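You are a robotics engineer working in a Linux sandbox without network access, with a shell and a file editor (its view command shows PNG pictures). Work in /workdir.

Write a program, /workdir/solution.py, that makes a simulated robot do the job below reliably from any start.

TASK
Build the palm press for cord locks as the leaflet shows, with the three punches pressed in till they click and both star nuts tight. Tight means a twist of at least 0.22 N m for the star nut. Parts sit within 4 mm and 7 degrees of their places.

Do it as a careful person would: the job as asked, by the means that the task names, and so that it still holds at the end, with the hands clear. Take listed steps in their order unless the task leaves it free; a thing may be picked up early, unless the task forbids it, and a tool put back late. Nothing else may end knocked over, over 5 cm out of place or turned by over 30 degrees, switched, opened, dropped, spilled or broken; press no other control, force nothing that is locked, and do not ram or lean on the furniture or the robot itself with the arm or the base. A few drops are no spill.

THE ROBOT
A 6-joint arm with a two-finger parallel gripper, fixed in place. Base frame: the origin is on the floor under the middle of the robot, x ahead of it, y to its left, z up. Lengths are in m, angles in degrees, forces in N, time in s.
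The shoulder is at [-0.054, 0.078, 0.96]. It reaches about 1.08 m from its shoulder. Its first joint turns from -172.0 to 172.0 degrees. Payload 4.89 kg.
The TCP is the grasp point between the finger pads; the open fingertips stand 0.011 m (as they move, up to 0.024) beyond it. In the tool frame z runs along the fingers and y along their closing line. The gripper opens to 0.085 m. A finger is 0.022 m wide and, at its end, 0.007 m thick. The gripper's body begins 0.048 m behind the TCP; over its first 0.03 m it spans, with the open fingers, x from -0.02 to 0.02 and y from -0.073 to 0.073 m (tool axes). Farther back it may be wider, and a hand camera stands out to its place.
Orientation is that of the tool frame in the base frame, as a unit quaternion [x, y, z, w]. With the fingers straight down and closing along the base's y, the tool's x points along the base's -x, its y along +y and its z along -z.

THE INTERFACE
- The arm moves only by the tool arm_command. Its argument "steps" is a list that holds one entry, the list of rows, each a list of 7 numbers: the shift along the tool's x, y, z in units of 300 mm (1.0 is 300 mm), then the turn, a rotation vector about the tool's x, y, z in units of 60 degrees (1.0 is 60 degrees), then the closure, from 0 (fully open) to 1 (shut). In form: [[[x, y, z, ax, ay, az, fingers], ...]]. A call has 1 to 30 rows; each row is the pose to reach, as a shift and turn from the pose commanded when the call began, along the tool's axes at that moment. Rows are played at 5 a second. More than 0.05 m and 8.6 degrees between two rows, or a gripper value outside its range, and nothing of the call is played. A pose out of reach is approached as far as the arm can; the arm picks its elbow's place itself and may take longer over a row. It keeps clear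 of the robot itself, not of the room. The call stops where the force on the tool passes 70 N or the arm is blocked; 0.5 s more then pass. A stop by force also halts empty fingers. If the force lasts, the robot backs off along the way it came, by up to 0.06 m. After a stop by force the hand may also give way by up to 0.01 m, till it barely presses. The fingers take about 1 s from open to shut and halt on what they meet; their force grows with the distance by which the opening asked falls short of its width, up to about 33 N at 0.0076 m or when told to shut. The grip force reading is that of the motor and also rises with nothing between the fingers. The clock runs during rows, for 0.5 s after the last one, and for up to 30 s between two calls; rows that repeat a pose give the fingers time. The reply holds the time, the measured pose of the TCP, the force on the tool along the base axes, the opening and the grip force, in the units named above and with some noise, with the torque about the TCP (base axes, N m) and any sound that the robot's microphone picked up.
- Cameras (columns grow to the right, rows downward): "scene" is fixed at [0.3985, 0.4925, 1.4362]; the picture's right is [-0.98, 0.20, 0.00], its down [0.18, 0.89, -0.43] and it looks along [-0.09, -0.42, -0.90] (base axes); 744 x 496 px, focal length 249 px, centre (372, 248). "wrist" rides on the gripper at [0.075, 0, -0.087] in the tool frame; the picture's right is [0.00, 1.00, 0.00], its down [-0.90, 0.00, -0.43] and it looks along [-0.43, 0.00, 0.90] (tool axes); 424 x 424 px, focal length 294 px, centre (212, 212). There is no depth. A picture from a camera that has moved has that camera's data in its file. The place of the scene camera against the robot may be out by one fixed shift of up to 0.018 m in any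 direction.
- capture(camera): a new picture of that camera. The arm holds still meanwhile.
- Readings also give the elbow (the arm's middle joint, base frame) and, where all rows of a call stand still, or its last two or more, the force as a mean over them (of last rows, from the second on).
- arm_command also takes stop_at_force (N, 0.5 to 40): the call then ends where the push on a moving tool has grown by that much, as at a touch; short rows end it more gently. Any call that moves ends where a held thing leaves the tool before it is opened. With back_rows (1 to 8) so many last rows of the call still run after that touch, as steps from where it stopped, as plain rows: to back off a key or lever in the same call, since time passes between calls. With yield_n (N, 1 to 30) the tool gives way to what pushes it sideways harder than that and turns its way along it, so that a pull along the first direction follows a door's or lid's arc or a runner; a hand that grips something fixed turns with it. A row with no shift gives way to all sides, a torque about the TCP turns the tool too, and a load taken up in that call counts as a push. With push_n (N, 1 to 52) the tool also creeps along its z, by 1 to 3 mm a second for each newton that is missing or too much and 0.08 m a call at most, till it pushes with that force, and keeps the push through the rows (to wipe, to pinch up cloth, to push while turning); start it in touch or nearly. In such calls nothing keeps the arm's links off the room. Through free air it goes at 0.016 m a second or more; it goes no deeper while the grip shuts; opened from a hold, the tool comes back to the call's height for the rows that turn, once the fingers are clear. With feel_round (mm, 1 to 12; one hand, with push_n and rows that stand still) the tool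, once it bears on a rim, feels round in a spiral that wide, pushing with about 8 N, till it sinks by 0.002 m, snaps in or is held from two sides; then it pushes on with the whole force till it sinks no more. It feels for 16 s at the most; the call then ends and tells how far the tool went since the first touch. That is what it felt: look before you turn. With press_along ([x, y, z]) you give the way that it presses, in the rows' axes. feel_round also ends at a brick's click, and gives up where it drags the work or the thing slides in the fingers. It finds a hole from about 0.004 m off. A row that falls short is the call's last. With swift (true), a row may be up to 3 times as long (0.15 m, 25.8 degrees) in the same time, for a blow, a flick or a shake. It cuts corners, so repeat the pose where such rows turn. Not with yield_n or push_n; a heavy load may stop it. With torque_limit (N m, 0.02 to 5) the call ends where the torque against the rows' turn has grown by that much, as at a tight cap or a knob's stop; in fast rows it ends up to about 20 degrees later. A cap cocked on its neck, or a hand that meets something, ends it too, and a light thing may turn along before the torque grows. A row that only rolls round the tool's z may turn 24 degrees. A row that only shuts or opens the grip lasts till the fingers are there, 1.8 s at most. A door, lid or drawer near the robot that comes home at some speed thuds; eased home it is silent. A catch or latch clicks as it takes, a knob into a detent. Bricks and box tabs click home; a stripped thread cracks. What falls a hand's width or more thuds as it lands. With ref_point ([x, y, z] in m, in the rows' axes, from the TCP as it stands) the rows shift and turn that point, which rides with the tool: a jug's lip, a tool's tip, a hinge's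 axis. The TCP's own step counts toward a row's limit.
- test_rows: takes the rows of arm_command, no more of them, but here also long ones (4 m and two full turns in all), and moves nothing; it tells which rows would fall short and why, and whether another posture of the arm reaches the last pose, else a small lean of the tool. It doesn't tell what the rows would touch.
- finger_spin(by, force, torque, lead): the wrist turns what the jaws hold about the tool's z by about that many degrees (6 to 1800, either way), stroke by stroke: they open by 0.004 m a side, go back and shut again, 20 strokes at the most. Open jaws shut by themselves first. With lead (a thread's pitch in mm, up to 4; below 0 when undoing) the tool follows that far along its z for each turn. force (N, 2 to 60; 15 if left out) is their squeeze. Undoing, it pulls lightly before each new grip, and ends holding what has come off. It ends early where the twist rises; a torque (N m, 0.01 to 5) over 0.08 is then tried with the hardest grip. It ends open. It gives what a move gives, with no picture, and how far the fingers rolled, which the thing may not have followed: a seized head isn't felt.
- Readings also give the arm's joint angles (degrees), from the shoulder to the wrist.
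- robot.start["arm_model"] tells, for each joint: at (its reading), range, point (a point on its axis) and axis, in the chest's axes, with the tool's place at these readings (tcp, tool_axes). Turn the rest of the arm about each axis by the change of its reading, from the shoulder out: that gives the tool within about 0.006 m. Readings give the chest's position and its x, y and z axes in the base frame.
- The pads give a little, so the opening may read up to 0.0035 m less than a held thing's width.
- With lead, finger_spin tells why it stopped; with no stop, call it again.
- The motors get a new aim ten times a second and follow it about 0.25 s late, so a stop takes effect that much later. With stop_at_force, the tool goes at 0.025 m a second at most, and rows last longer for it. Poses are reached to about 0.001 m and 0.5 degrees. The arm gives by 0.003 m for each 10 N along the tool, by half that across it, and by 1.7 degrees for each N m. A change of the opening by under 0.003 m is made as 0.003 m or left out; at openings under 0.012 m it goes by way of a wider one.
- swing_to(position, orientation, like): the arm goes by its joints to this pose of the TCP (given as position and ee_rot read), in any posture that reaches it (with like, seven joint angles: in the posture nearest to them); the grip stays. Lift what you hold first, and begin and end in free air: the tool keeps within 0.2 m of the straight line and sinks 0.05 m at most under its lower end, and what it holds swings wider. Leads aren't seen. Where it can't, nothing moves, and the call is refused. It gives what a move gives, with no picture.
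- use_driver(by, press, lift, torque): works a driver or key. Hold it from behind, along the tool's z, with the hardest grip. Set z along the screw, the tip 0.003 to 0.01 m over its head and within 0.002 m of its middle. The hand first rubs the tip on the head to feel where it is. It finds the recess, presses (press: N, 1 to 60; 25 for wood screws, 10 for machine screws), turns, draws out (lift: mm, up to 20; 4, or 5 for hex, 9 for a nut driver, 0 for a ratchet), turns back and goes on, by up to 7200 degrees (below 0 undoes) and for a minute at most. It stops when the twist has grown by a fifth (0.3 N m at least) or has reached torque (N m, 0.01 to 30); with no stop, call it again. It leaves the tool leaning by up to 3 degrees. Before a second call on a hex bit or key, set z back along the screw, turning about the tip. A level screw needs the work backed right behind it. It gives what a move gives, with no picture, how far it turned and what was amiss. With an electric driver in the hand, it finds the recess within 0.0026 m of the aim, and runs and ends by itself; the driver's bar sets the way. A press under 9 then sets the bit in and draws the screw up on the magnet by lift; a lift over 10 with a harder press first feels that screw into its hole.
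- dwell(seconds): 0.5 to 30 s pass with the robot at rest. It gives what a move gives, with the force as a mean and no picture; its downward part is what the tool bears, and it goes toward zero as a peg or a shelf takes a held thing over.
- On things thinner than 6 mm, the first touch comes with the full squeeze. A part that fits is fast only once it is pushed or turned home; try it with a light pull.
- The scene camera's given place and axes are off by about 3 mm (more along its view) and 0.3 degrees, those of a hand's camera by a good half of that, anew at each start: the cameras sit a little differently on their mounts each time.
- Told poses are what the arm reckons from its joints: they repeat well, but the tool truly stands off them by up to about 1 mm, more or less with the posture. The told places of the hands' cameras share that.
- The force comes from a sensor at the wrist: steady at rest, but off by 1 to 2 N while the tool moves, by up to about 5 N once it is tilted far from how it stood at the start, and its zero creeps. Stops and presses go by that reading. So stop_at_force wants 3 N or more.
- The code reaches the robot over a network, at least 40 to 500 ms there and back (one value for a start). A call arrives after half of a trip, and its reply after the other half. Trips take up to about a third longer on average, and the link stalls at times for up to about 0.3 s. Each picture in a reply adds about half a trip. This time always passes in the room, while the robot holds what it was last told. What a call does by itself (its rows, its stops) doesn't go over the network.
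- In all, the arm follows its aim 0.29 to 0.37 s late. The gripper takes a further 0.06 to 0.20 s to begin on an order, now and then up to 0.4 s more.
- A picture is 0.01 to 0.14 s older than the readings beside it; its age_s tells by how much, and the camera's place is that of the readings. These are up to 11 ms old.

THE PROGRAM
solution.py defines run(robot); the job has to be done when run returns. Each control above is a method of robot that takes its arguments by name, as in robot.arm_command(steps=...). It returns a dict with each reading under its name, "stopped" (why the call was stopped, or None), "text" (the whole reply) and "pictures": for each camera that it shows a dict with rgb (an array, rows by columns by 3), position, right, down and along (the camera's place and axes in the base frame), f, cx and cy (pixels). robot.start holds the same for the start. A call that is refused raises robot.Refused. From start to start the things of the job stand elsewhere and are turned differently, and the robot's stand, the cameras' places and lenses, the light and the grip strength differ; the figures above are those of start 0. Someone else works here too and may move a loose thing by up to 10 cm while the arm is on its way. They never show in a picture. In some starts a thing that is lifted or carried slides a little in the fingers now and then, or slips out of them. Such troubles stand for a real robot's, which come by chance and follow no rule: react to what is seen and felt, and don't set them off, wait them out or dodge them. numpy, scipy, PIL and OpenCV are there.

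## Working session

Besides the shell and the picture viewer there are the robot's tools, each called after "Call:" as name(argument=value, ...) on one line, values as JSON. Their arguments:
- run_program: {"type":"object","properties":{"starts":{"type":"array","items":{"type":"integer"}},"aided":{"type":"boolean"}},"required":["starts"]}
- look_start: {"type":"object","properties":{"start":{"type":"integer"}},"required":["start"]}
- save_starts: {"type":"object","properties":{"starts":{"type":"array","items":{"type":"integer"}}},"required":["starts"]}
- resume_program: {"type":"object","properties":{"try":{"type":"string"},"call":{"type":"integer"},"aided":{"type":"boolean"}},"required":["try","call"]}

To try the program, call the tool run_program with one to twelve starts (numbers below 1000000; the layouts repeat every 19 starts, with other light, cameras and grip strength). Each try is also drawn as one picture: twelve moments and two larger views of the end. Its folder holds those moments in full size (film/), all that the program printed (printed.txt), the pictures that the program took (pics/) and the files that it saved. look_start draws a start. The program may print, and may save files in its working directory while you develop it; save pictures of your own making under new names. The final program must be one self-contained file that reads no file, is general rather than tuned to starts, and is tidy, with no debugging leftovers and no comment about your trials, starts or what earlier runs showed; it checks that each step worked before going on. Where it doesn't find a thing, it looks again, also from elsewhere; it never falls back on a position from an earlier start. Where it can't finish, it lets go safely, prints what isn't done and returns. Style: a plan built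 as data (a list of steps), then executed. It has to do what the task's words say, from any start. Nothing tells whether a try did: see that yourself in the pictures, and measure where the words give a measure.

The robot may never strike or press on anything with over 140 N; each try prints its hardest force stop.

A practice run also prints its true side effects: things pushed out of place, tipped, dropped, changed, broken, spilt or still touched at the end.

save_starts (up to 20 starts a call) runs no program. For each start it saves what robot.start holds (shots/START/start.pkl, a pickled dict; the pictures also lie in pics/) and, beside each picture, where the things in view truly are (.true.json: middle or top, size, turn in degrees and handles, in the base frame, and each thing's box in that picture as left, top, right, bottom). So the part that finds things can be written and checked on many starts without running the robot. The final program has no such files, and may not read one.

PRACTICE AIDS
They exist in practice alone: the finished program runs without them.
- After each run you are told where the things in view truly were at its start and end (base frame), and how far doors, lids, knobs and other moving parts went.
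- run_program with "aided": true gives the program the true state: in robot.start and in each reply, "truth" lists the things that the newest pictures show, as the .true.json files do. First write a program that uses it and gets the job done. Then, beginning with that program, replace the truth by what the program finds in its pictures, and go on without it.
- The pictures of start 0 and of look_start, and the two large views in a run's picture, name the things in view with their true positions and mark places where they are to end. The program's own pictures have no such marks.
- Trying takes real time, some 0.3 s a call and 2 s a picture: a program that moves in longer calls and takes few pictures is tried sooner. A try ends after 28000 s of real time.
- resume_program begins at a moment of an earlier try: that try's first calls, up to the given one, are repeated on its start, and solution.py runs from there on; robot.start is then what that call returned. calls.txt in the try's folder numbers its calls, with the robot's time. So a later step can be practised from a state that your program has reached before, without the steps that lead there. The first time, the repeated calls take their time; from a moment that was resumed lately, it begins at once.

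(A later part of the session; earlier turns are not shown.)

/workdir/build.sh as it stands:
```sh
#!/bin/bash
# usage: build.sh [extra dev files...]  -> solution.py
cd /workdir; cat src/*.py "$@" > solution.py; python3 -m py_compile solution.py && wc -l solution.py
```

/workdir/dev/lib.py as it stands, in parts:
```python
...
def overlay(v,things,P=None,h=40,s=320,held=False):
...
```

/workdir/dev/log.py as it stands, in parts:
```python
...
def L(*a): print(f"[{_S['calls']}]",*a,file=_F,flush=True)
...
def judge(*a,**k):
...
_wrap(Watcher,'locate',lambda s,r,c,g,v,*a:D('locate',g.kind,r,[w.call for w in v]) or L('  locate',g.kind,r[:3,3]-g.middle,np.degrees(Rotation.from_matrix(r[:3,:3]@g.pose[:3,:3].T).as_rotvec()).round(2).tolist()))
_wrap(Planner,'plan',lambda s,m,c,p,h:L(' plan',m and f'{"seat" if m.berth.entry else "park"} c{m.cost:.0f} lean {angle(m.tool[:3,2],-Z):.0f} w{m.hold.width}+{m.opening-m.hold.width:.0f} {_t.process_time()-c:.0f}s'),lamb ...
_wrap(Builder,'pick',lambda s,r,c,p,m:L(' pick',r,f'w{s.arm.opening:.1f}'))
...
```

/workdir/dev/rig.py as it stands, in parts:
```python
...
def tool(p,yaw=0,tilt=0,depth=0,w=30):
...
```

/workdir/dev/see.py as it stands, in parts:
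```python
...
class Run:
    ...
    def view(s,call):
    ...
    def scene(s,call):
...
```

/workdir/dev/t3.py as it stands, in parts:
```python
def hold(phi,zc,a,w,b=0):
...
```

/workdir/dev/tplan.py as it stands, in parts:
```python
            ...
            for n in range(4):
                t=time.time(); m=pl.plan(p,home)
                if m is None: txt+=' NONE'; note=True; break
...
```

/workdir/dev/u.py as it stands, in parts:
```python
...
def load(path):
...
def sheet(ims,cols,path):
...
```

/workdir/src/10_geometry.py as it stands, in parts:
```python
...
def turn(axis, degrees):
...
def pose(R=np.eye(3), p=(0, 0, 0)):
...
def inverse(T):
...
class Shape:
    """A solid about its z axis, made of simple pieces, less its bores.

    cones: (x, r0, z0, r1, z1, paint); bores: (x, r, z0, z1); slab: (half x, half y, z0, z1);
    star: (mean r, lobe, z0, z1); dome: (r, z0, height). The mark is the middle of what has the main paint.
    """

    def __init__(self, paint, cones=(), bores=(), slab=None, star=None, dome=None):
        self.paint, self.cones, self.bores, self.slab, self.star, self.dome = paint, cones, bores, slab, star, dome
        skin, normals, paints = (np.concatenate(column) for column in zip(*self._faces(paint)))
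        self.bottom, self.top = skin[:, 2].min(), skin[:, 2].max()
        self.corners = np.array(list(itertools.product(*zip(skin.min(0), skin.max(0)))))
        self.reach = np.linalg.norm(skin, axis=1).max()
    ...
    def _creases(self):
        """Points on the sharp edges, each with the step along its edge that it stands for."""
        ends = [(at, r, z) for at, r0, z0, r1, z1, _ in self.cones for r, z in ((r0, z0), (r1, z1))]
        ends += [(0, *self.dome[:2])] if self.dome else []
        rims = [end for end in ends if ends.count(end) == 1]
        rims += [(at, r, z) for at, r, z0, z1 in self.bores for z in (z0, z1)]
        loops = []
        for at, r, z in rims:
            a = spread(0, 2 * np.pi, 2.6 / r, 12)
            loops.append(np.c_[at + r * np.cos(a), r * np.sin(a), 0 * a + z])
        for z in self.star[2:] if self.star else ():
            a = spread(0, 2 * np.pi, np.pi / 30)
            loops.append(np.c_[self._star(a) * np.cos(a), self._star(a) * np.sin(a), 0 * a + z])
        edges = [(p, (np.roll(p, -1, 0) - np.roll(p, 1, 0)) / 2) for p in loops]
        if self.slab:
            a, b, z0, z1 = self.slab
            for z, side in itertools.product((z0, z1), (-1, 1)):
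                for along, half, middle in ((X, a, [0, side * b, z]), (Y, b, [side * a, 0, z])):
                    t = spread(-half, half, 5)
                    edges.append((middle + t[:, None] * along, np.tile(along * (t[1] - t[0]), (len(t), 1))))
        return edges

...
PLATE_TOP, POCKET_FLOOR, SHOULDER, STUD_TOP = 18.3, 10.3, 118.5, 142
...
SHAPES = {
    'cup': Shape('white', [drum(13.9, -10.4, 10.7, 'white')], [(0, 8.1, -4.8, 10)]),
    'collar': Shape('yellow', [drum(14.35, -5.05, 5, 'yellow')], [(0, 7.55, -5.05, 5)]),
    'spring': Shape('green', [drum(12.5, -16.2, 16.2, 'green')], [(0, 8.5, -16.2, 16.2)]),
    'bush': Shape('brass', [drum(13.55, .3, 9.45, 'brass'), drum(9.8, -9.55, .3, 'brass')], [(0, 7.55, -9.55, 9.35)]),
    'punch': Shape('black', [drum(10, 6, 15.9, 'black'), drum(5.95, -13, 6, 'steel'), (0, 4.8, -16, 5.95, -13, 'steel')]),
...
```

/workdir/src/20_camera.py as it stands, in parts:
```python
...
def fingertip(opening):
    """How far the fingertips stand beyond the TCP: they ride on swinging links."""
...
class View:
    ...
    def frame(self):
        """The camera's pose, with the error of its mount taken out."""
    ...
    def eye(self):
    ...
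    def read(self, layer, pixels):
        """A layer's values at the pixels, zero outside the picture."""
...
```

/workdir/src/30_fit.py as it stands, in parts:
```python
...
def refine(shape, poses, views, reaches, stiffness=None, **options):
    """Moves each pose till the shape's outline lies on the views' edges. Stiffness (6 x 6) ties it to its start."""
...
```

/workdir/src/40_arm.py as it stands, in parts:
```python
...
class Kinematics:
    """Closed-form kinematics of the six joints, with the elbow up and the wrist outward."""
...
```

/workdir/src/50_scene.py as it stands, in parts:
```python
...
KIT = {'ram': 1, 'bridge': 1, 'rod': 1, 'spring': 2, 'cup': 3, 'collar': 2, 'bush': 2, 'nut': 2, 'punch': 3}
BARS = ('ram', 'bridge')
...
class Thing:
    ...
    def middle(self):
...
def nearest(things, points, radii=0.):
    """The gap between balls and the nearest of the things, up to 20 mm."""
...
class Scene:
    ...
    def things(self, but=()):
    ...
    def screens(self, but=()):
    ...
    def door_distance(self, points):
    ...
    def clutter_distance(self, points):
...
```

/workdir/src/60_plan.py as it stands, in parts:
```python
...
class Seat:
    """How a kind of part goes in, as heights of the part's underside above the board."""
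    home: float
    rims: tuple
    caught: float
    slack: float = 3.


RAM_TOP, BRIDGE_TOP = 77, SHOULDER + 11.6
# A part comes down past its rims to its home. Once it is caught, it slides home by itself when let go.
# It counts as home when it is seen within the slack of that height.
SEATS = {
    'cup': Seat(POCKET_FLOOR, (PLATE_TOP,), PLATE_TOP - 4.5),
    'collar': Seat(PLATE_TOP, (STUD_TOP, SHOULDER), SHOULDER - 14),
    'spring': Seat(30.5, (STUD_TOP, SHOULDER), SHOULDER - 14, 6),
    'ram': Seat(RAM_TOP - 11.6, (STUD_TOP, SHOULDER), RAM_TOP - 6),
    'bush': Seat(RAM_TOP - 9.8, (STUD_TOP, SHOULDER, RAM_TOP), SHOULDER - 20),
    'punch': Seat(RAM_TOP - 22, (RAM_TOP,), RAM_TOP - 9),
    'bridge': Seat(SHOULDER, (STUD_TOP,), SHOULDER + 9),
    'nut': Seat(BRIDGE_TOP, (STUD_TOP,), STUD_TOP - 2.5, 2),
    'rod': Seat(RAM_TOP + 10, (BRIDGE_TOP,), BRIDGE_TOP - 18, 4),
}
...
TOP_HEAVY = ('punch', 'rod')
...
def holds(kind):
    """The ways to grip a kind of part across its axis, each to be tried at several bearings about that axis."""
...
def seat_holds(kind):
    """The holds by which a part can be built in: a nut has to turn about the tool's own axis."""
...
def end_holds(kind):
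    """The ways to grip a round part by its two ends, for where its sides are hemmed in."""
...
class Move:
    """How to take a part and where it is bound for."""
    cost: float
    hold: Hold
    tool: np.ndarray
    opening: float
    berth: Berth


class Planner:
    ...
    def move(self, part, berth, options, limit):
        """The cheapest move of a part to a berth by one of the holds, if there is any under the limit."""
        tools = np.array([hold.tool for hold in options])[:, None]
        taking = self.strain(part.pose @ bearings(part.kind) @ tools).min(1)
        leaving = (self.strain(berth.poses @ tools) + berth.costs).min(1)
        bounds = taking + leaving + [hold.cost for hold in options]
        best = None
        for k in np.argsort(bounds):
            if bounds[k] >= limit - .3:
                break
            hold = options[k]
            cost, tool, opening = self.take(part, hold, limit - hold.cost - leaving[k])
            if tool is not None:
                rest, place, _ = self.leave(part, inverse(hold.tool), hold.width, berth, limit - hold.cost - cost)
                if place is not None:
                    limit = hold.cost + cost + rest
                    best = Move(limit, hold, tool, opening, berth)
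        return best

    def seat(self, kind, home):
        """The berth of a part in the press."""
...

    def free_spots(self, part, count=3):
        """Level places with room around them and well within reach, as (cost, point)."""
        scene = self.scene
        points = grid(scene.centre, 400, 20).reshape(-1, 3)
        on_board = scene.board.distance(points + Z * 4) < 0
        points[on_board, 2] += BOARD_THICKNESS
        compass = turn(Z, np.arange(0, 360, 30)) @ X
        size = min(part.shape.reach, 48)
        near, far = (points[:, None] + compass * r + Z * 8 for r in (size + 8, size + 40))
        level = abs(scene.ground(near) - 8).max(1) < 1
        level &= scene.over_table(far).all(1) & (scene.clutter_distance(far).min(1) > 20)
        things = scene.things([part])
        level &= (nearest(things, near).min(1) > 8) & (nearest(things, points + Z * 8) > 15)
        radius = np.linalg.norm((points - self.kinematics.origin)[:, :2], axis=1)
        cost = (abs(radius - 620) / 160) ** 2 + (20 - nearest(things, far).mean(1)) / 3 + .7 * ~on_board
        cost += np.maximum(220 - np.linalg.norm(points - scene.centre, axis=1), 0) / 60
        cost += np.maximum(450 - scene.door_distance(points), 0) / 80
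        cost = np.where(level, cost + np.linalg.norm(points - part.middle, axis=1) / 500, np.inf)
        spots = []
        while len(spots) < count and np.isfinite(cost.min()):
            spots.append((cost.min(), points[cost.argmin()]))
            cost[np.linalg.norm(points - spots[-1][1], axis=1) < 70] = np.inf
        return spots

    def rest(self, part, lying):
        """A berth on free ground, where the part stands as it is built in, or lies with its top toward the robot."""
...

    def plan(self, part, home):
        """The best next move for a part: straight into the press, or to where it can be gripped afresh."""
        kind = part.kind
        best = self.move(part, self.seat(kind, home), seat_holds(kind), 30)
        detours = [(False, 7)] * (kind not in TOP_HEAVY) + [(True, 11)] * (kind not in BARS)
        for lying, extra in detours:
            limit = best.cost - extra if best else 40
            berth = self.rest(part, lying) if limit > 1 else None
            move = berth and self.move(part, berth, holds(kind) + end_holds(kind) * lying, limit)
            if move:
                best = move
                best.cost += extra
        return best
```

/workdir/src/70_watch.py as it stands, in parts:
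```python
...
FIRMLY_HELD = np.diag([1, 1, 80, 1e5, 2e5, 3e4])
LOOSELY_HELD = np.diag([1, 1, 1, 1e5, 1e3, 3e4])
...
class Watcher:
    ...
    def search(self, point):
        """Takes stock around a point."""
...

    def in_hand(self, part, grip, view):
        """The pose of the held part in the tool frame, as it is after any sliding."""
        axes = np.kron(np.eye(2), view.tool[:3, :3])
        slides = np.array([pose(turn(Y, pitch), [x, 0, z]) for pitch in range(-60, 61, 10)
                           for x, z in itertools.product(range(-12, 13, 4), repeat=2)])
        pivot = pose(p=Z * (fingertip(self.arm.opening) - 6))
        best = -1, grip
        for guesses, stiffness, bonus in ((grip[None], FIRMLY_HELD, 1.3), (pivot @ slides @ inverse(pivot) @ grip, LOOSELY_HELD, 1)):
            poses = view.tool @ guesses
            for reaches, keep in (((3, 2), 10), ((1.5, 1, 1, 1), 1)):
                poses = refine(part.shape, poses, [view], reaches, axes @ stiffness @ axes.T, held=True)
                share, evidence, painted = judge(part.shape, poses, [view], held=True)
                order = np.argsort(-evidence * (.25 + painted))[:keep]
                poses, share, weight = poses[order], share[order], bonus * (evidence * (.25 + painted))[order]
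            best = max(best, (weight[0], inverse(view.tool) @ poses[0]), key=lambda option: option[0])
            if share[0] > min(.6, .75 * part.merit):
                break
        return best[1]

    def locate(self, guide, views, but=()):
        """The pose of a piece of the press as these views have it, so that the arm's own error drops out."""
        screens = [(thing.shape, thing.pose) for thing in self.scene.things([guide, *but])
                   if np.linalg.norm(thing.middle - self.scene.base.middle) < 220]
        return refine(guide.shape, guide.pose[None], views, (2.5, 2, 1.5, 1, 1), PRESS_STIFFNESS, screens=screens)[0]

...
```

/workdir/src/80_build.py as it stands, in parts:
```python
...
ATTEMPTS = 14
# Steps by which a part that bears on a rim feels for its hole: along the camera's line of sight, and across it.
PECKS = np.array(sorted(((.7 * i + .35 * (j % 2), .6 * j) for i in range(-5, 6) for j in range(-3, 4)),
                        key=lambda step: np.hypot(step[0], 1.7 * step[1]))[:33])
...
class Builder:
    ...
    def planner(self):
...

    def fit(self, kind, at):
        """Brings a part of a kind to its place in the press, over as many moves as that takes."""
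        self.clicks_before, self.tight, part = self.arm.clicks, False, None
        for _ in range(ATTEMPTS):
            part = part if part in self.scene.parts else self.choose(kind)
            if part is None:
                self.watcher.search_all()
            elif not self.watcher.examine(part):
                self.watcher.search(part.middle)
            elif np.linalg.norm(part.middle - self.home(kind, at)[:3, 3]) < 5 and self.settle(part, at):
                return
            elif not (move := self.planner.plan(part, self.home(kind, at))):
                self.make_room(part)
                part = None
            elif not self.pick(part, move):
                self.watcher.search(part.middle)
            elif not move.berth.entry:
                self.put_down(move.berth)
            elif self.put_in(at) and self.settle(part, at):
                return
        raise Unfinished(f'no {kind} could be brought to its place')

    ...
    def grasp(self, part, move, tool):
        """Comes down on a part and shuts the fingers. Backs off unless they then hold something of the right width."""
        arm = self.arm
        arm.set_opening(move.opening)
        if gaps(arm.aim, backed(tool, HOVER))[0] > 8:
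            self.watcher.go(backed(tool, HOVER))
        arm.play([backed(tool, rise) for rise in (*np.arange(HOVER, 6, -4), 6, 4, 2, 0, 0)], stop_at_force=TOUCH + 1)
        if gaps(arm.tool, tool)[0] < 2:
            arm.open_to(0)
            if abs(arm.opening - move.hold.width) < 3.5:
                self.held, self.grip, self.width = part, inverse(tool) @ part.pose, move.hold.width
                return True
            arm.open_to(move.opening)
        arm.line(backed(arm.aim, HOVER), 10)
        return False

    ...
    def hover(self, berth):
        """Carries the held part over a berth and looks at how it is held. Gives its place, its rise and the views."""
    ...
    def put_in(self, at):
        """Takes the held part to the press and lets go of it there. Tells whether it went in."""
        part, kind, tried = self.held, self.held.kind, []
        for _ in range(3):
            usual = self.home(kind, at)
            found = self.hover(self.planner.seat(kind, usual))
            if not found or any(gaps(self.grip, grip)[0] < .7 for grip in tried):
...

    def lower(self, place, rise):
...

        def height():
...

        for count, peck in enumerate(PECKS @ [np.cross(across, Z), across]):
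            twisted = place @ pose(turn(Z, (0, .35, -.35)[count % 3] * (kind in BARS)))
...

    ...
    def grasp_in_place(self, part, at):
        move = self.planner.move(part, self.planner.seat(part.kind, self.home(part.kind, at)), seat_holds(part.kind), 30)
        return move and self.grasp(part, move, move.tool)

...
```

```bash
cd /workdir && sed -n 124,185p runs/019_start58/log.txt | cut -c1-170; echo; grep -n -B5 -A14 "216\] *SET ASIDE" runs/019_start59/log.txt | cut -c1-170
```

```text
[275] STEP punch 0 cpu 80s wall 1086s pics 85
[279]  examine punch [963.6 338.4 748.1] t69 m0.39 moved 2.7  [277, 279]
[279]  plan park c12 lean 21 w20+10 1s
[281]  confirm [-0.2 -0.1  0. ] s0.52 p0.63 ERR[ 2.4 -0.7 -0.9] t70/78 
[284]  pick True w20.8
[284]  SET ASIDE
[292]  examine punch [745.   61.1 758.4] t82 m0.54 moved 6.4  [290, 292]
[292]  plan park c16 lean 39 w20+10 4s
[295]  confirm [ 0.2  0.2 -0. ] s0.62 p0.55 ERR[ 0.2 -0.7  0.4] t78/78 
[298]  pick True w20.8
[301]  in hand [ 0.5 -0.4 -0.1] [ 0.1 -0.1  0.3] ['s0.72 p0.57'] w20.8 ERR[ 1.3 -0.9  0.1] t78/78
[308]  examine punch [762.6  59.  758.3] t80 m0.59 moved 1.8  [306, 308]
[308]  plan park c18 lean 40 w20+10 4s
[311]  confirm [-0.1 -0.1 -0. ] s0.76 p0.58 ERR[ 0.6 -0.   0.3] t78/78 
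[314]  pick True w20.8
[316]  in hand [ 0.5 -0.4 -0. ] [ 0.  -0.1  0.1] ['s0.72 p0.58'] w20.8 ERR[ 1.2 -0.8  0.1] t78/78
[323]  examine punch [763.7  57.  758.9] t80 m0.54 moved 3.8  [321, 323]
[323]  plan park c18 lean 40 w20+10 3s
[326]  confirm [ 0.1  0.  -0.2] s0.75 p0.59 ERR[0.8 0.1 0.7] t78/78 
[329]  pick True w20.8
[331]  in hand [ 1.3 -0.4 -0. ] [ 0.  -0.   0.2] ['s0.77 p0.57'] w20.8 ERR[ 1.1 -0.5  0.9] t78/78
[338]  examine punch [762.3  58.  758.7] t80 m0.54 moved 2.3  [336, 338]
[338]  plan park c18 lean 40 w20+10 4s
[341]  confirm [-0.  0.  0.] s0.74 p0.55 ERR[ 1.3 -0.   0.7] t79/78 
[344]  pick True w20.8
[346]  in hand [ 1.3 -0.5 -0. ] [ 0.  -0.   0.1] ['s0.76 p0.57'] w20.8 ERR[1.2 0.7 0.4] t78/77
[353]  examine punch [764.5  56.2 759. ] t75 m0.57 moved 4.9  [351, 353]
[353]  plan park c16 lean 31 w20+10 3s
[356]  confirm [ 0.1  0.1 -0.3] s0.61 p0.53 ERR[ 0.5 -0.7  0.7] t78/78 
[359]  pick True w20.8
[359]  SET ASIDE
[367]  examine punch [768.9  74.2 758.5] t79 m0.54 moved 7.8  [365, 367]
[367]  plan park c12 lean 11 w20+10 2s
[370]  confirm [-0.  -0.  -0.1] s0.72 p0.59 ERR[ 0.9 -0.8  0.4] t78/78 
[373]  pick True w20.8
[375]  in hand [ 0.5 -0.6  0. ] [ 0.   0.1 -0.3] ['s0.72 p0.64'] w20.8 ERR[ 1.5 -0.2  0.5] t78/78
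[382]  examine punch [682.2 498.4 757.5] t76 m0.47 moved 1.5  [380, 382]
[382]  plan seat c3 lean 38 w20+10 1s
[384]  confirm [-0.5  0.2  0.2] s0.75 p0.53 ERR[ 0.8  0.5 -0.3] t78/78 
[387]  pick True w20.8
[389]  in hand [-0.  -0.4 -0. ] [ 0. -0. -0.] ['s0.83 p0.31'] w20.8 ERR[ 0.9  0.5 -0.4] t0/1
[389]   locate ram [-0.1  0.3 -0. ] [0.02, -0.03, -0.14]
[390]  lower True rise 12 calls 1 lean 38 end [-0.1  0.2 11.4] F [ 2.2 -0.4  1. ] hits [11.4]
[396]   locate base [0.2 0.  0.1] [-0.05, 0.03, 0.02]
[396]   locate ram [ 0.1  0.2 -0.2] [0.0, 0.05, -0.17]
[396]  home punch [780.9 299.3 820.8] t4 m0.52 off [-0.7 -0.3  1.1] 
[396] STEP 0 cpu 112s wall 1441s pics 117
[400]     ['heard: snap']
[401] STEP punch -40 cpu 112s wall 1480s pics 117
[406]  examine punch [906.4 339.9 757.7] t75 m0.59 moved 2.2  [403, 406]
[406]  plan seat c3 lean 37 w20+10 1s
[409]  confirm [0.2 0.1 0.1] s0.60 p0.48 ERR[ 0.6 -1.  -0.2] t78/78 
[412]  pick True w20.8
[415]  in hand [-1.4 -0.5 -0. ] [ 0. -0. -0.] ['s0.64 p0.47'] w20.8 ERR[ 1.5 -0.8 -0. ] t0/1
[415]   locate ram [ 0.3  0.1 -0.4] [-0.0, -0.0, -0.08]
[420]  lower True rise 12 calls 5 lean 38 end [-0.1 -0.8 10.9] F [-0.6  1.1 -0.3] hits [20.4, 20.1, 10.9]
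[427]   locate base [-0.  -0.3 -0.3] [-0.05, 0.01, 0.01]
[427]   locate ram [ 0.7 -0.6 -0.4] [-0.03, 0.02, 0.0]
[427]  home punch [780.8 259.2 820.9] t4 m0.53 off [-0.7 -0.1  1.1] 
[427] STEP -40 cpu 116s wall 1568s pics 123
[431]     ['heard: snap']
[432] STEP punch 40 cpu 116s wall 1626s pics 123

104-[207] STEP bush 78 cpu 78s wall 808s pics 67
105-[211]  examine bush [446.   43.4 749.6] t179 m0.68 moved 0.5  [209, 211]
106-[211]  plan park c20 lean 44 w19.4+10 2s
107-[213]  confirm [-0. -0.  0.] s0.70 p0.72 ERR[-0.   0.4 -0.4] t180/180 
108-[216]  pick True w19.6
109:[216]  SET ASIDE
110-[224]  examine bush [603.8  80.8 758.4] t179 m0.67 moved 14.4  [222, 224]
111-[224]  plan park c20 lean 45 w19.4+10 3s
112-[227]  confirm [-0.   0.   0.1] s0.68 p0.85 ERR[-0.2 -0.2 -0.5] t180/180 
113-[230]  pick True w19.6
114-[230]  SET ASIDE
115-[238]  examine bush [614.8  38.5 758.3] t179 m0.73 moved 13.7  [236, 238]
116-[238]  plan park c20 lean 46 w19.4+10 3s
117-[240]  confirm [0. 0. 0.] s0.65 p0.86 ERR[-0.2 -0.5 -0.6] t180/180 
118-[243]  pick True w19.2
119-[245]  in hand [0.3 0.1 0. ] [-0.  -0.   0.1] ['s0.71 p0.86'] w19.2 ERR[-1.  -1.3  1.2] t90/90
120-[253]  examine bush [529.3 500.4 763. ] t89 m0.70 moved 1.0  [251, 253]
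121-[253]  plan seat c3 lean 44 w27+10 0s
122-[255]  confirm [0.1 0.1 0.1] s0.50 p0.76 ERR[-0.6 -0.5  1.1] t90/90 
123-[258]  pick True w26.9
```

```bash
cd /workdir/dev && export OMP_NUM_THREADS=1 OPENBLAS_NUM_THREADS=1 && cat > w3.py <<'E'
from see import *
R=Run('019_start58'); sc=R.scene(280); st=pickle.load(open(R.d+'/start.pkl','rb')); pl=Planner(sc,Kinematics(st))
print(np.degrees(pl.kinematics.limits), pl.kinematics.origin, sc.base.middle)
p=min((p for p in sc.parts if p.kind=='punch'),key=lambda p:np.linalg.norm(p.middle-[963,338,748]))
ram=[q for q in sc.parts if q.kind=='ram'][0]
home=sc.base.pose@pose(p=[0,0,SEATS['punch'].home-SHAPES['punch'].bottom])
for r in R.rec:
    if r[0]=='refit' and r[1]=='punch' and len(r[3])==2 and 285<r[3][0]<385:
        p.pose=r[2]; t=time.time(); m=pl.move(p,pl.seat('punch',home),seat_holds('punch'),30); 
        print(r[3],p.middle,p.axis,m and round(m.cost,1),f'{time.time()-t:.1f}s', sc.door_distance(p.middle[None]), sc.clutter_distance(p.middle[None]),nearest(sc.things([p]),p.skin).min())
print({k:len(holds(k)) for k in KIT})
E
python3 w3.py
```

```text
[[ -21.08  170.  ]
 [ -95.    112.  ]
 [   2.    164.  ]
 [ -66.    273.  ]
 [-170.    170.  ]
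 [-175.    175.  ]] [ 60.1  -0.2 960. ] [781.15 299.58 748.77]
[290, 292] [744.98  61.11 758.43] [ 0.92 -0.35  0.14] None 1.8s [430.4] [216.75] 20.0
[306, 308] [762.62  59.03 758.34] [-0.48 -0.86  0.18] None 0.9s [442.96] [200.] 18.978865
[321, 323] [763.66  57.04 758.92] [-0.43 -0.88  0.18] None 0.8s [442.57] [200.] 17.13252
[336, 338] [762.28  57.99 758.74] [-0.47 -0.87  0.17] None 0.8s [442.05] [200.] 17.920977
[351, 353] [764.46  56.21 758.95] [-0.41 -0.88  0.26] None 1.0s [442.7] [200.] 16.31475
[365, 367] [768.89  74.23 758.47] [-0.44 -0.88  0.19] None 1.1s [457.25] [212.12] 20.0
[380, 382] [682.24 498.38 757.46] [-0.5  -0.83  0.25] 3.1 0.6s [759.01] [263.] 20.0
{'ram': 180, 'bridge': 180, 'rod': 222, 'spring': 1010, 'cup': 922, 'collar': 784, 'bush': 767, 'nut': 800, 'punch': 784}
```

```bash
cd /workdir && python3 - <<'E'
import glob,re,numpy as np
n=0
for d in sorted(glob.glob('runs/01[89]*')):
    kind=''
    for l in open(d+'/log.txt'):
        m=re.search(r'examine (\w+)',l)
        if m: kind=m[1]
        if 'in hand' in l:
            n+=1
            v=[np.array(x.split(),float) for x in re.findall(r'\[([-\d\. ]+)\]',l)[1:]]
            sh=[float(x) for x in re.findall(r's(\d\.\d+)',l)]
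            if np.abs(v[0]).max()>2 or np.abs(v[1]).max()>3 or (len(v)>2 and np.abs(v[2]).max()>2.2) or sh[0]<.45: print(d[5:],kind,re.sub(' +',' ',l.strip()))
print(n)
E
grep -h "lower" runs/01[89]*/log.txt | awk '{print $7}' | sort -n | uniq -c | tr '\n' ';'
```

```text
018_start39 cup [58] in hand [-2.4 0. 0.1] [-0. 0.2 0.1] ['s0.34 p0.65', 's0.68 p0.70'] w28.1 ERR[ 0. -1. 0.6] t0/2
018_start39 collar [142] in hand [-1.4 -0.1 0. ] [ 0. -0. -0.] ['s0.76 p0.61'] w28.4 ERR[ 0.3 -0.1 2.4] t0/0
018_start43 cup [36] in hand [-1.3 -0.3 -0.1] [-0. -0. -0.] ['s0.63 p0.76'] w26.8 ERR[-0.8 0.3 -2.7] t0/0
018_start43 nut [422] in hand [-0.7 -0.5 0.1] [-0. 0. 0.1] ['s0.74 p0.81'] w34.8 ERR[ -1.7 153.9 27. ] t0/0
018_start47 spring [130] in hand [-0.5 -0.2 0. ] [-0. -0. 0.1] ['s0.47 p0.44'] w25.7 ERR[-3.5 -1.3 -1. ] t0/20
018_start47 spring [199] in hand [ 0.2 -0.1 0. ] [-0.1 -0. 0.1] ['s0.51 p0.50'] w25.7 ERR[-1.1 -4.2 -1.5] t0/16
018_start47 spring [201] in hand [0.2 0.1 0. ] [-0. -0. 0.] ['s0.46 p0.59'] w25.7 ERR[ 1.8 -3.7 -1.3] t0/16
018_start47 spring [216] in hand [ 0.5 0. -0. ] [ 0. -0. -0.] ['s0.52 p0.86'] w25.1 ERR[ 0.1 -0.9 -2.3] t0/0
018_start47 spring [235] in hand [ 0.4 -0.3 0.1] [ 0. -0. -0.] ['s0.52 p0.71'] w24.4 ERR[-2.3 -0.4 -0.2] t0/0
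018_start47 ram [278] in hand [-0.5 -0.2 5.4] [-0. 0.1 -0. ] ['s0.28 p0.93', 's0.88 p0.96'] w38.0 ERR[-0.6 -0.6 0.4] t0/0
018_start47 punch [341] in hand [-0.4 -0.2 -0. ] [-0. -0. -0.] ['s0.80 p0.88'] w20.5 ERR[-1. 0. 3.1] t0/3
018_start47 nut [473] in hand [ 0.7 -0.2 0. ] [-0. 0. -0.1] ['s0.70 p0.84'] w34.7 ERR[ -1.2 155. 29. ] t0/0
018_start50 bush [211] in hand [-2.1 0.3 -0. ] [-0. -0. -0.] ['s0.72 p0.59'] w26.9 ERR[1. 0.1 0.5] t0/1
018_start52 spring [188] in hand [-0.2 0.3 0. ] [ 0.1 0. -0.2] ['s0.59 p0.41'] w25.5 ERR[ 2.4 -1.7 -2. ] t0/179
019_start58 spring [155] in hand [ 0.6 -0.2 2.6] [-0.1 -8.5 -0. ] ['s0.49 p0.76', 's0.67 p0.85'] w24.3 ERR[ 1.5 -0.7 -2.4] t9/0
019_start58 spring [157] in hand [ 0.1 -0.1 -0. ] [-0.1 0. -0. ] ['s0.65 p0.88'] w24.3 ERR[ 1.5 -0.6 -2.5] t0/8
019_start58 nut [488] in hand [ 0.4 -0.5 -0. ] [-0. -0. 0.1] ['s0.80 p0.79'] w34.9 ERR[107.8 216.4 158.6] t0/0
019_start59 nut [439] in hand [ 0.4 -0.1 0. ] [-0. 0. 0.2] ['s0.71 p0.84'] w34.8 ERR[ 0.3 156.2 29.1] t0/0
019_start61 punch [352] in hand [ 9.1 -0.8 -10.4] [ 0. -18.7 -0.2] ['s0.29 p0.73', 's0.37 p0.53'] w20.9 ERR[-1.3 14.8 -2.3] t19/2
019_start61 punch [355] in hand [-0.1 0. -0. ] [-0.1 -0. 0.2] ['s0.42 p0.55'] w20.9 ERR[ 4.5 -12.8 2.1] t0/18
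019_start61 punch [424] in hand [-8.8 -0.7 6.4] [ 0. 15.4 -0.1] ['s0.33 p0.55', 's0.56 p0.60'] w20.9 ERR[ 3.2 -0.6 2.3] t15/24
019_start61 nut [485] in hand [0.3 0.8 0. ] [-0. -0. -0.1] ['s0.83 p0.81'] w34.8 ERR[ 52.9 88.4 158.9] t0/0
019_start63 nut [483] in hand [0.8 0.5 0.1] [ 0.1 -0. -0.2] ['s0.86 p0.62'] w34.8 ERR[-12. 163.6 158.4] t0/0
019_start64 bush [250] in hand [-3.5 0.4 3. ] [-0. 0.3 0. ] ['s0.46 p0.70', 's0.54 p0.70'] w26.9 ERR[3.4 0.9 0.4] t0/0
019_start64 bush [252] in hand [0. 0.1 0. ] [-0.1 0. 0.2] ['s0.61 p0.72'] w26.9 ERR[2.6 3. 0.6] t0/0
019_start64 nut [442] in hand [-0. 0.4 0. ] [ 0.1 0. -0.2] ['s0.77 p0.82'] w34.9 ERR[ 1. 157.1 29.1] t0/0
019_start67 nut [437] in hand [1. 0.5 0.1] [ 0. 0. -0.1] ['s0.74 p0.81'] w34.8 ERR[-10.3 272.6 159. ] t0/0
019_start69 collar [95] in hand [ 0.8 -0.1 0. ] [ 0. -0. 0.] ['s0.76 p0.93'] w28.0 ERR[1.2 0.1 2.5] t0/0
019_start69 collar [115] in hand [0.5 0.1 0. ] [-0. -0. -0.] ['s0.80 p0.88'] w28.0 ERR[0.9 0.9 2.7] t1/0
019_start73 cup [48] in hand [-0.7 -0.7 -0. ] [0. 0. 0.1] ['s0.41 p0.33'] w27.5 ERR[-0.2 -1.8 -1.9] t90/90
019_start73 cup [108] in hand [-0.3 0.2 -0. ] [-0. -0.1 0.1] ['s0.52 p0.45'] w27.5 ERR[ 1.4 -3.7 0.1] t0/0
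019_start73 cup [123] in hand [-1.2 -1.5 -0.1] [-0.1 -0. 0. ] ['s0.64 p0.79'] w27.9 ERR[ 0.4 0.8 -2.5] t0/0
019_start73 cup [197] in hand [ 4.9 0.3 -3.6] [ 0. 21.5 -0. ] ['s0.24 p0.60', 's0.44 p0.57'] w29.2 ERR[-1. -3.4 2.4] t21/18
019_start73 cup [200] in hand [-0. -0.2 0. ] [ 0. 0. -0.] ['s0.44 p0.33'] w29.2 ERR[ 2. -0.4 2.1] t0/14
231
     74 1;     64 2;     19 3;      3 4;     10 5;      5 6;      1 7;      1 8;      5 9;      1 10;      2 11;      1 13;      2 14;      4 15;      1 16;      2 17;      1 21;      1 26;      1 27;      1 32;      1 42;      1 49;      2 67;
```

```bash
cd /workdir/dev && export OMP_NUM_THREADS=1 OPENBLAS_NUM_THREADS=1 && grep -B4 -A3 -E "^\[(352|424)\]  in hand" ../runs/019_start61/log.txt | cut -c1-170; grep -B4 -A4 -E "^\[250\]  in hand" ../runs/019_start64/log.txt | cut -c1-170; cat > w4.py <<'E'
from see import *
ims=[]
for run,call in (('019_start61',352),('019_start64',250),('018_start43',36)):
    R=Run(run); r=[r for r in R.rec if r[0]=='held' and r[3][0]==call][0]; v=R.view(call); P=r[4][:3,3]
    ims+=[overlay(v,[],P,80,400,True),overlay(v,[(r[1],r[4])],P,80,400,True),overlay(v,[(r[1],r[2])],P,80,400,True)]
sheet(ims,3,'/workdir/view/a.png')
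E
python3 w4.py
```

```text
[345]  examine punch [740.5 145.4 759. ] t82 m0.56 moved 0.7  [343, 345]
[345]  plan seat c12 lean 24 w20+10 2s
[347]  confirm [ 0.2  0.  -0.1] s0.68 p0.60 ERR[-0.3  0.4  0.9] t78/78 
[350]  pick True w20.9
[352]  in hand [  9.1  -0.8 -10.4] [  0.  -18.7  -0.2] ['s0.29 p0.73', 's0.37 p0.53'] w20.9 ERR[-1.3 14.8 -2.3] t19/2
[355]  in hand [-0.1  0.  -0. ] [-0.1 -0.   0.2] ['s0.42 p0.55'] w20.9 ERR[  4.5 -12.8   2.1] t0/18
[355]   locate ram [ 0.7  0.7 -0.1] [0.02, -0.01, 0.12]
[422]  lower False rise 12 calls 67 lean 41 end [-1.2  2.4 38.1] F [-0.3 -0.8 -1.6] hits [24.8, 24.7, 24.9, 24.7, 24.6, 24.6, 24.4, 24.6, 24.3, 24.5]
[424]  in hand [-8.8 -0.7  6.4] [ 0.  15.4 -0.1] ['s0.33 p0.55', 's0.56 p0.60'] w20.9 ERR[ 3.2 -0.6  2.3] t15/24
[424]  SET ASIDE
[432]  examine punch [530.9 446.1 758.7] t80 m0.52 moved 5.1  [430, 432]
[432]  plan seat c3 lean 43 w20+10 1s
[243]  examine bush [631.9 400.1 763.5] t91 m0.67 moved 2.0  [241, 243]
[243]  plan seat c3 lean 46 w27+10 0s
[245]  confirm [ 0.  -0.1 -0. ] s0.58 p0.92 ERR[-0.1  0.   1.5] t90/90 
[248]  pick True w26.9
[250]  in hand [-3.5  0.4  3. ] [-0.   0.3  0. ] ['s0.46 p0.70', 's0.54 p0.70'] w26.9 ERR[3.4 0.9 0.4] t0/0
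[252]  in hand [0.  0.1 0. ] [-0.1  0.   0.2] ['s0.61 p0.72'] w26.9 ERR[2.6 3.  0.6] t0/0
[252]   locate base [-0.   0.1  0.2] [-0.03, -0.02, 0.11]
[294]  lower True rise 15 calls 42 lean 45 end [ 2.   1.9 24.7] F [-1.3 -2.6 -1.6] hits [50.6, 52.4, 50.6, 50.6, 50.7, 50.8, 50.5, 50.9, 48.5, 51.3]
[301]   locate base [ 0.1  0.9 -0.3] [0.06, 0.0, -0.35]
```

View /workdir/view/a.png

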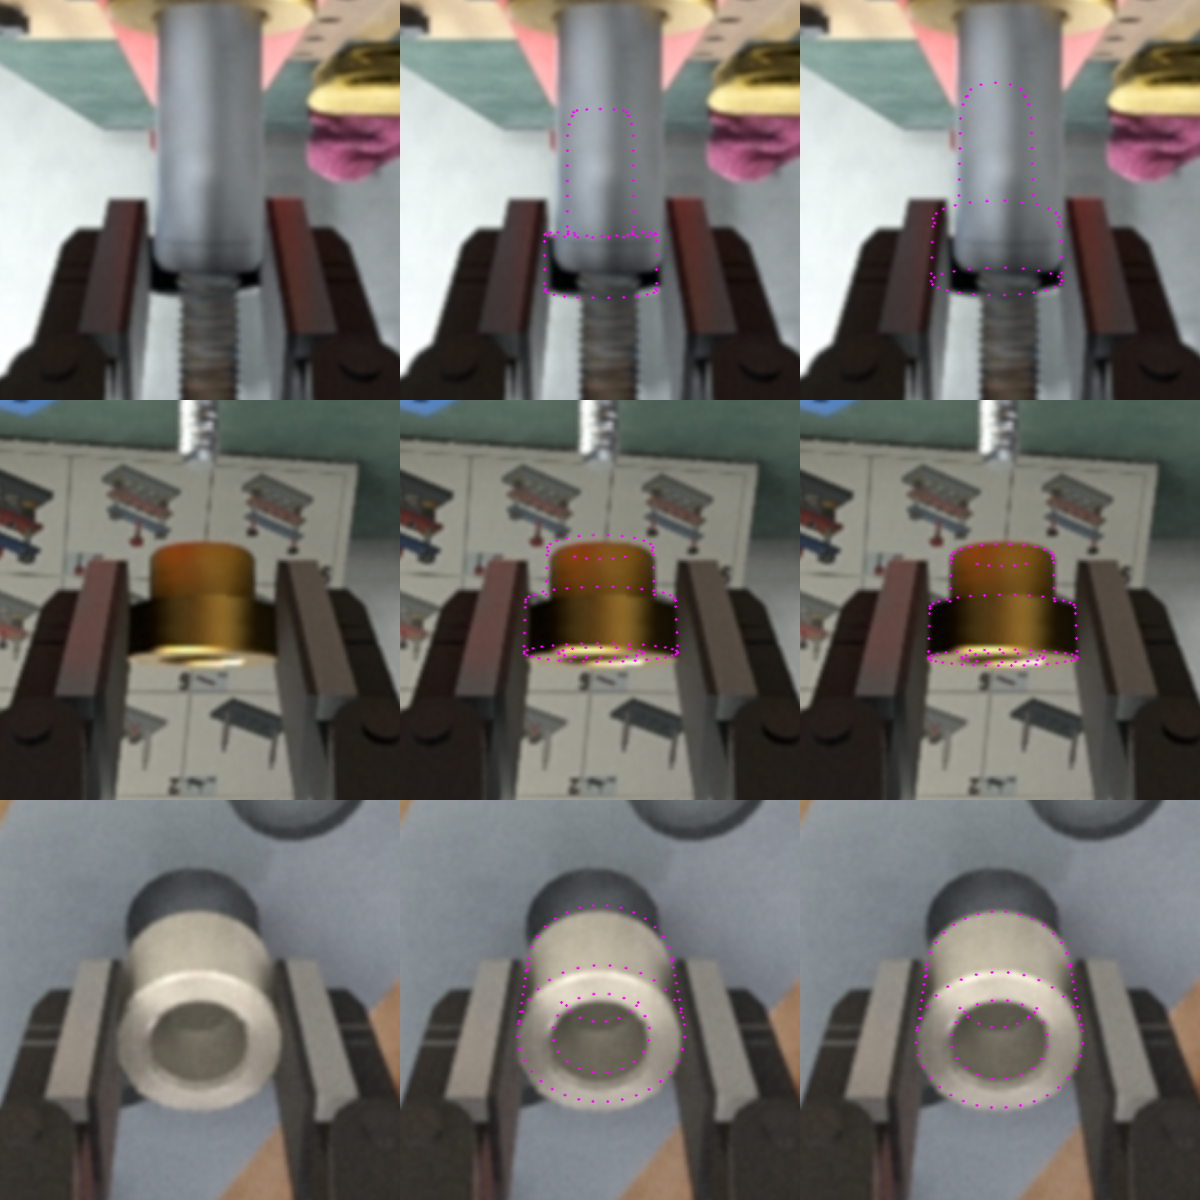

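```bash
cd /workdir && python3 - <<'E'
import re
def sub(f,a,b):
    s=open(f).read(); assert s.count(a)==1,(f,a,s.count(a)); open(f,'w').write(s.replace(a,b))
g='src/10_geometry.py'
sub(g,"rims += [(at, r, z) for at, r, z0, z1 in self.bores for z in (z0, z1)]","rims += [(at, r, z) for at, r, z0, z1 in self.bores for z in (z0, z1) if np.isfinite(z)]")
sub(g,"[(0, 8.5, -16.2, 16.2)]","[(0, 8.5, -np.inf, np.inf)]")
sub(g,"The mark is the middle of what has the main paint.","An endless bore shows no rims.\n    The mark is the middle of what has the main paint.")
p='src/60_plan.py'
sub(p,'''    slack: float = 3.
''','''    slack: float = 3.
    play: float = .65
''')
sub(p,"# It counts as home when it is seen within the slack of that height.","# It counts as home when it is seen within the slack of that height. The play is how far off it may come down.")
sub(p,"Seat(30.5, (STUD_TOP, SHOULDER), SHOULDER - 14, 6)","Seat(30.5, (STUD_TOP, SHOULDER), SHOULDER - 14, slack=6, play=1)")
sub(p,"(STUD_TOP, SHOULDER), RAM_TOP - 6)","(STUD_TOP, SHOULDER), RAM_TOP - 6, play=1)")
sub(p,"(RAM_TOP,), RAM_TOP - 9)","(RAM_TOP,), RAM_TOP - 9, play=1)")
sub(p,"STUD_TOP - 2.5, 2)","STUD_TOP - 2.5, slack=2)")
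sub(p,"BRIDGE_TOP - 18, 4)","BRIDGE_TOP - 18, slack=4)")
sub(p,'''    opening: float
    berth: Berth
''','''    opening: float
    berth: Berth
    place: np.ndarray
''')
sub(p,"Move(limit, hold, tool, opening, berth)","Move(limit, hold, tool, opening, berth, place)")
sub(p,"def free_spots(self, part, count=3):","def free_spots(self, part, count=4):")
sub(p,"axis=1) < 70] = np.inf","axis=1) < 100] = np.inf")
s=open(p).read(); i=s.index("    def plan(self, part, home):")
s=s[:i]+'''    def detour(self, part, lying, seat, limit):
        """The cheapest move of a part to free ground, counting what it then takes to get it to its seat."""
        kind, berth = part.kind, self.rest(part, lying)
        counted, axis = [], 0 if kind in BARS else 2
        while berth and (move := self.move(part, berth, holds(kind) + end_holds(kind) * lying, limit)):
            alike = abs(berth.poses - move.place)[:, :3, [axis, 3]].max((1, 2)) < .01
            if alike.argmax() in counted or len(counted) > 11:
                return move
            onward = self.move(Thing(kind, move.place), seat, seat_holds(kind), 20)
            if onward and onward.cost < 6:
                return move
            berth.costs[alike] += onward.cost - 6 if onward else 15
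            counted.append(alike.argmax())

    def plan(self, part, home):
        """The best next move for a part: straight into the press, or to where it can be gripped afresh."""
        kind, seat = part.kind, self.seat(part.kind, home)
        best = self.move(part, seat, seat_holds(kind), 30)
        for lying, extra in [(False, 7)] * (kind not in TOP_HEAVY) + [(True, 11)] * (kind not in BARS):
            limit = best.cost - extra if best else 50
            if limit > 1 and (move := self.detour(part, lying, seat, limit)):
                best = move
                best.cost += extra
        return best
'''
open(p,'w').write(s)
w='src/70_watch.py'
s=open(w).read(); i=s.index("    def in_hand("); j=s.index("    def locate(")
s=s[:i]+'''    def in_hand(self, part, grip, view):
        """The pose of the held part in the tool frame. It is taken to have slid only where the view clearly says so."""
        axes = np.kron(np.eye(2), view.tool[:3, :3])
        options = {'held': True, 'screens': self.scene.screens([part])}

        def fit(guesses, stiffness):
            poses = view.tool @ guesses
            for reaches, keep in (((3, 2), 10), ((1.5, 1, 1, 1), 1)):
                poses = refine(part.shape, poses, [view], reaches, axes @ stiffness @ axes.T, **options)
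                share, evidence, painted = judge(part.shape, poses, [view], **options)
                order = np.argsort(-evidence * (.25 + painted))[:keep]
                poses, share = poses[order], share[order]
            return inverse(view.tool) @ poses[0], share[0]

        firm, firm_share = fit(grip[None], FIRMLY_HELD)
        if firm_share > min(.6, .75 * part.merit):
            return firm
        slides = np.array([pose(turn(Y, pitch), [x, 0, z]) for pitch in range(-60, 61, 10)
                           for x, z in itertools.product(range(-12, 13, 4), repeat=2)])
        pivot = pose(p=Z * (fingertip(self.arm.opening) - 6))
        loose, loose_share = fit(pivot @ slides @ inverse(pivot) @ grip, LOOSELY_HELD)
        return loose if loose_share > max(firm_share + .13, .4) else firm

'''+s[j:]
open(w,'w').write(s)
b='src/80_build.py'
sub(b,'''                self.held, self.grip, self.width = part, inverse(tool) @ part.pose, move.hold.width
''','''                self.held, self.grip, self.width = part, inverse(move.hold.tool), move.hold.width
                part.pose = tool @ self.grip
''')
sub(b,'''PECKS = np.array(sorted(((.7 * i + .35 * (j % 2), .6 * j) for i in range(-5, 6) for j in range(-3, 4)),''','''PECKS = np.array(sorted(((1.08 * (i + j % 2 / 2), .92 * j) for i in range(-5, 6) for j in range(-3, 4)),''')
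sub(b,"# Steps by which a part that bears on a rim feels for its hole: along the camera's line of sight, and across it.","# Where a part that bears on a rim feels for its hole, in units of its play: along the camera's sight, and across it.")
sub(b,"enumerate(PECKS @ [np.cross(across, Z), across])","enumerate(seat.play * PECKS @ [np.cross(across, Z), across])")
E
cd dev; export OMP_NUM_THREADS=1 OPENBLAS_NUM_THREADS=1; (python3 tplan.py 19 20 21 22 23 24 25 26 27 > o1.txt 2>&1 &  python3 tplan.py 28 29 30 31 32 33 34 35 36 37 > o2.txt 2>&1; wait); cat o1.txt o2.txt
```

```text
0 24s bush178 P90 c19 l43/45 S c3 l45/45
1 21s punch76 P78 c13 l29/26 S c3 l40/38
2 36s bush174 P90 c18 l39/45 S c3 l45/45; punch79 S c9 l19/60; punch79 S c13 l43/38 narrow 4s; punch76 P78 c46 l46/41 10s S c3 l40/38
3 27s punch79 S c8 l41/38 narrow; punch79 P78 c13 l11/11 5s S c3 l40/38; punch79 P78 c12 l11/11 4s S c3 l40/38
4 26s punch79 P78 c13 l4/3 5s S c3 l40/38; punch79 S c8 l19/60; punch78 S c8 l29/52; bridge22 S c23 l24/12
5 23s punch79 S c11 l23/60; nut32 P0 c8 l10/30 S c0 l0/0
6 25s punch79 P78 c17 l11/11 6s S c3 l40/38; punch76 P78 c12 l2/3 S c3 l40/38
7 26s bush179 P90 c21 l45/45 S c3 l45/45; punch78 P78 c11 l3/3 S c3 l40/38; punch79 S c14 l31/52 4s
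8 31s punch80 S c12 l44/38; punch79 P78 c20 l11/12 7s S c3 l40/38
9 29s cup90 S c10 l52/38 6s; bush91 S c8 l31/60
10 111s cup89 P90 c12 l16/15 74s P0 c10 l45/45 7s S c2 l0/0; punch79 P78 c24 l11/12 narrow 7s S c3 l40/38; punch77 P78 c12 l13/11 S c3 l40/38
11 22s punch78 S c8 l18/60
12 25s bush179 P90 c20 l45/45 S c3 l45/45; rod82 P79 c12 l23/26 S c3 l43/38
13 20s punch79 P78 c12 l11/11 S c3 l33/45; punch78 S c10 l22/60
14 25s bush88 S c8 l31/60; punch79 P78 c12 l4/3 S c3 l40/38; punch79 S c13 l43/38 narrow; nut0 P0 c9 l15/15 S c0 l0/0
15 37s bush89 P90 c12 l15/0 S c3 l45/45; punch78 S c10 l30/52; punch78 P78 c25 l44/41 narrow 7s S c3 l40/38; punch78 P78 c19 l12/12 8s S c3 l33/45
16 80s cup88 P90 c12 l3/0 56s P0 c10 l45/45 7s S c2 l0/0; punch79 S c7 l30/52; punch79 S c11 l22/60; nut1 P0 c8 l15/15 S c0 l0/0
17 24s bush179 P90 c20 l45/45 S c3 l45/45; punch78 S c14 l22/60 narrow; punch104 P78 c14 l13/26 S c3 l40/38
18 21s punch76 S c9 l21/60; punch81 S c8 l21/60
```

```bash
cd /workdir && python3 - <<'E'
p='src/60_plan.py'
s=open(p).read(); i=s.index("    def detour(self")
s=s[:i]+'''    def detour(self, part, seat, lying, limit):
        """The cheapest move of a part to free ground from where it can well go on toward its seat."""
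        kind, berth = part.kind, self.rest(part, lying)
        counted, axis = [], 0 if kind in BARS else 2
        while berth and (move := self.move(part, berth, holds(kind) + end_holds(kind) * lying, limit)):
            alike = abs(berth.poses - move.place)[:, :3, [axis, 3]].max((1, 2)) < .01
            if alike.argmax() in counted or len(counted) > 9:
                return move
            onward = self.plan(Thing(kind, move.place), seat, may_stand=lying, may_lie=False)
            if onward and onward.cost < 12:
                return move
            berth.costs[alike] += onward.cost - 9 if onward else 15
            counted.append(alike.argmax())

    def plan(self, part, seat, may_stand=True, may_lie=True):
        """The best next move for a part: straight to its seat, or to where it can be gripped afresh."""
        kind = part.kind
        best = self.move(part, seat, seat_holds(kind), 30)
        for lying, extra, allowed in ((False, 7, may_stand and kind not in TOP_HEAVY), (True, 11, may_lie and kind not in BARS)):
            limit = best.cost - extra if best else 50
            if allowed and limit > 1 and (move := self.detour(part, seat, lying, limit)):
                best = move
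                best.cost += extra
        return best
'''
open(p,'w').write(s)
def sub(f,a,b):
    s=open(f).read(); assert s.count(a)==1,(f,a,s.count(a)); open(f,'w').write(s.replace(a,b))
b='src/80_build.py'
sub(b,"self.planner.plan(part, self.home(kind, at))","self.planner.plan(part, self.seat(kind, at))")
sub(b,"self.planner.move(part, self.planner.seat(part.kind, self.home(part.kind, at)), seat_holds(part.kind), 30)","self.planner.move(part, self.seat(part.kind, at), seat_holds(part.kind), 30)")
sub(b,"self.hover(self.planner.seat(kind, usual))","self.hover(self.seat(kind, at))")
sub(b,'''    def fit(self, kind, at):''','''    def seat(self, kind, at):
        return self.planner.seat(kind, self.home(kind, at))

    def fit(self, kind, at):''')
sub('dev/tplan.py',"pl.plan(p,home)","pl.plan(p,pl.seat(k,home))")
sub('dev/log.py',"lambda s,m,c,p,h:L(' plan',","lambda s,m,c,p,h,**k:k or L(' plan',")
sub('dev/log.py',"lambda *a:_t.process_time())","lambda *a,**k:_t.process_time())")
E
cd dev; export OMP_NUM_THREADS=1 OPENBLAS_NUM_THREADS=1; (python3 tplan.py 29 21 > o1.txt 2>&1 &  python3 tplan.py 35 34 > o2.txt 2>&1; wait); cat o1.txt o2.txt; python3 bench.py spring; cd ..; ./build.sh dev/log.py
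```

```text
10 40s cup89 P90 c12 l15/0 6s S c10 l52/38 5s; punch79 P78 c24 l11/12 narrow 8s S c3 l40/38; punch77 P78 c12 l13/11 S c3 l40/38
2 34s bush174 P90 c18 l39/45 S c3 l45/45; punch79 S c9 l19/60; punch79 S c13 l43/38 narrow 4s; punch76 P78 c46 l46/41 10s S c3 l40/38
16 36s cup88 P90 c12 l3/0 9s P0 c10 l45/45 7s S c2 l0/0; punch79 S c7 l30/52; punch79 S c11 l22/60; nut1 P0 c8 l15/15 S c0 l0/0
15 38s bush89 P90 c12 l15/0 S c3 l45/45; punch78 S c10 l30/52; punch78 P78 c25 l44/41 narrow 8s S c3 l40/38; punch78 P78 c19 l12/12 7s S c3 l33/45
018_47 spring [121, 123] [-1.2  0.2 -2.7] t2/0 m0.62
018_52 spring [159, 161] [ 2.  -2.3 -1.6] t0/0 m0.58
019_73 spring [181, 185] [ 2.3  0.1 -3.4] t3/0 m0.52
019_73 spring [324, 326] [-1.8 -6.7  6.7] t49/90 m0.47
spring 40 xy 1.22 z -0.45 1.56 tilt 1.5 merit 0.6 0.45 s 0.18
1936 solution.py
```

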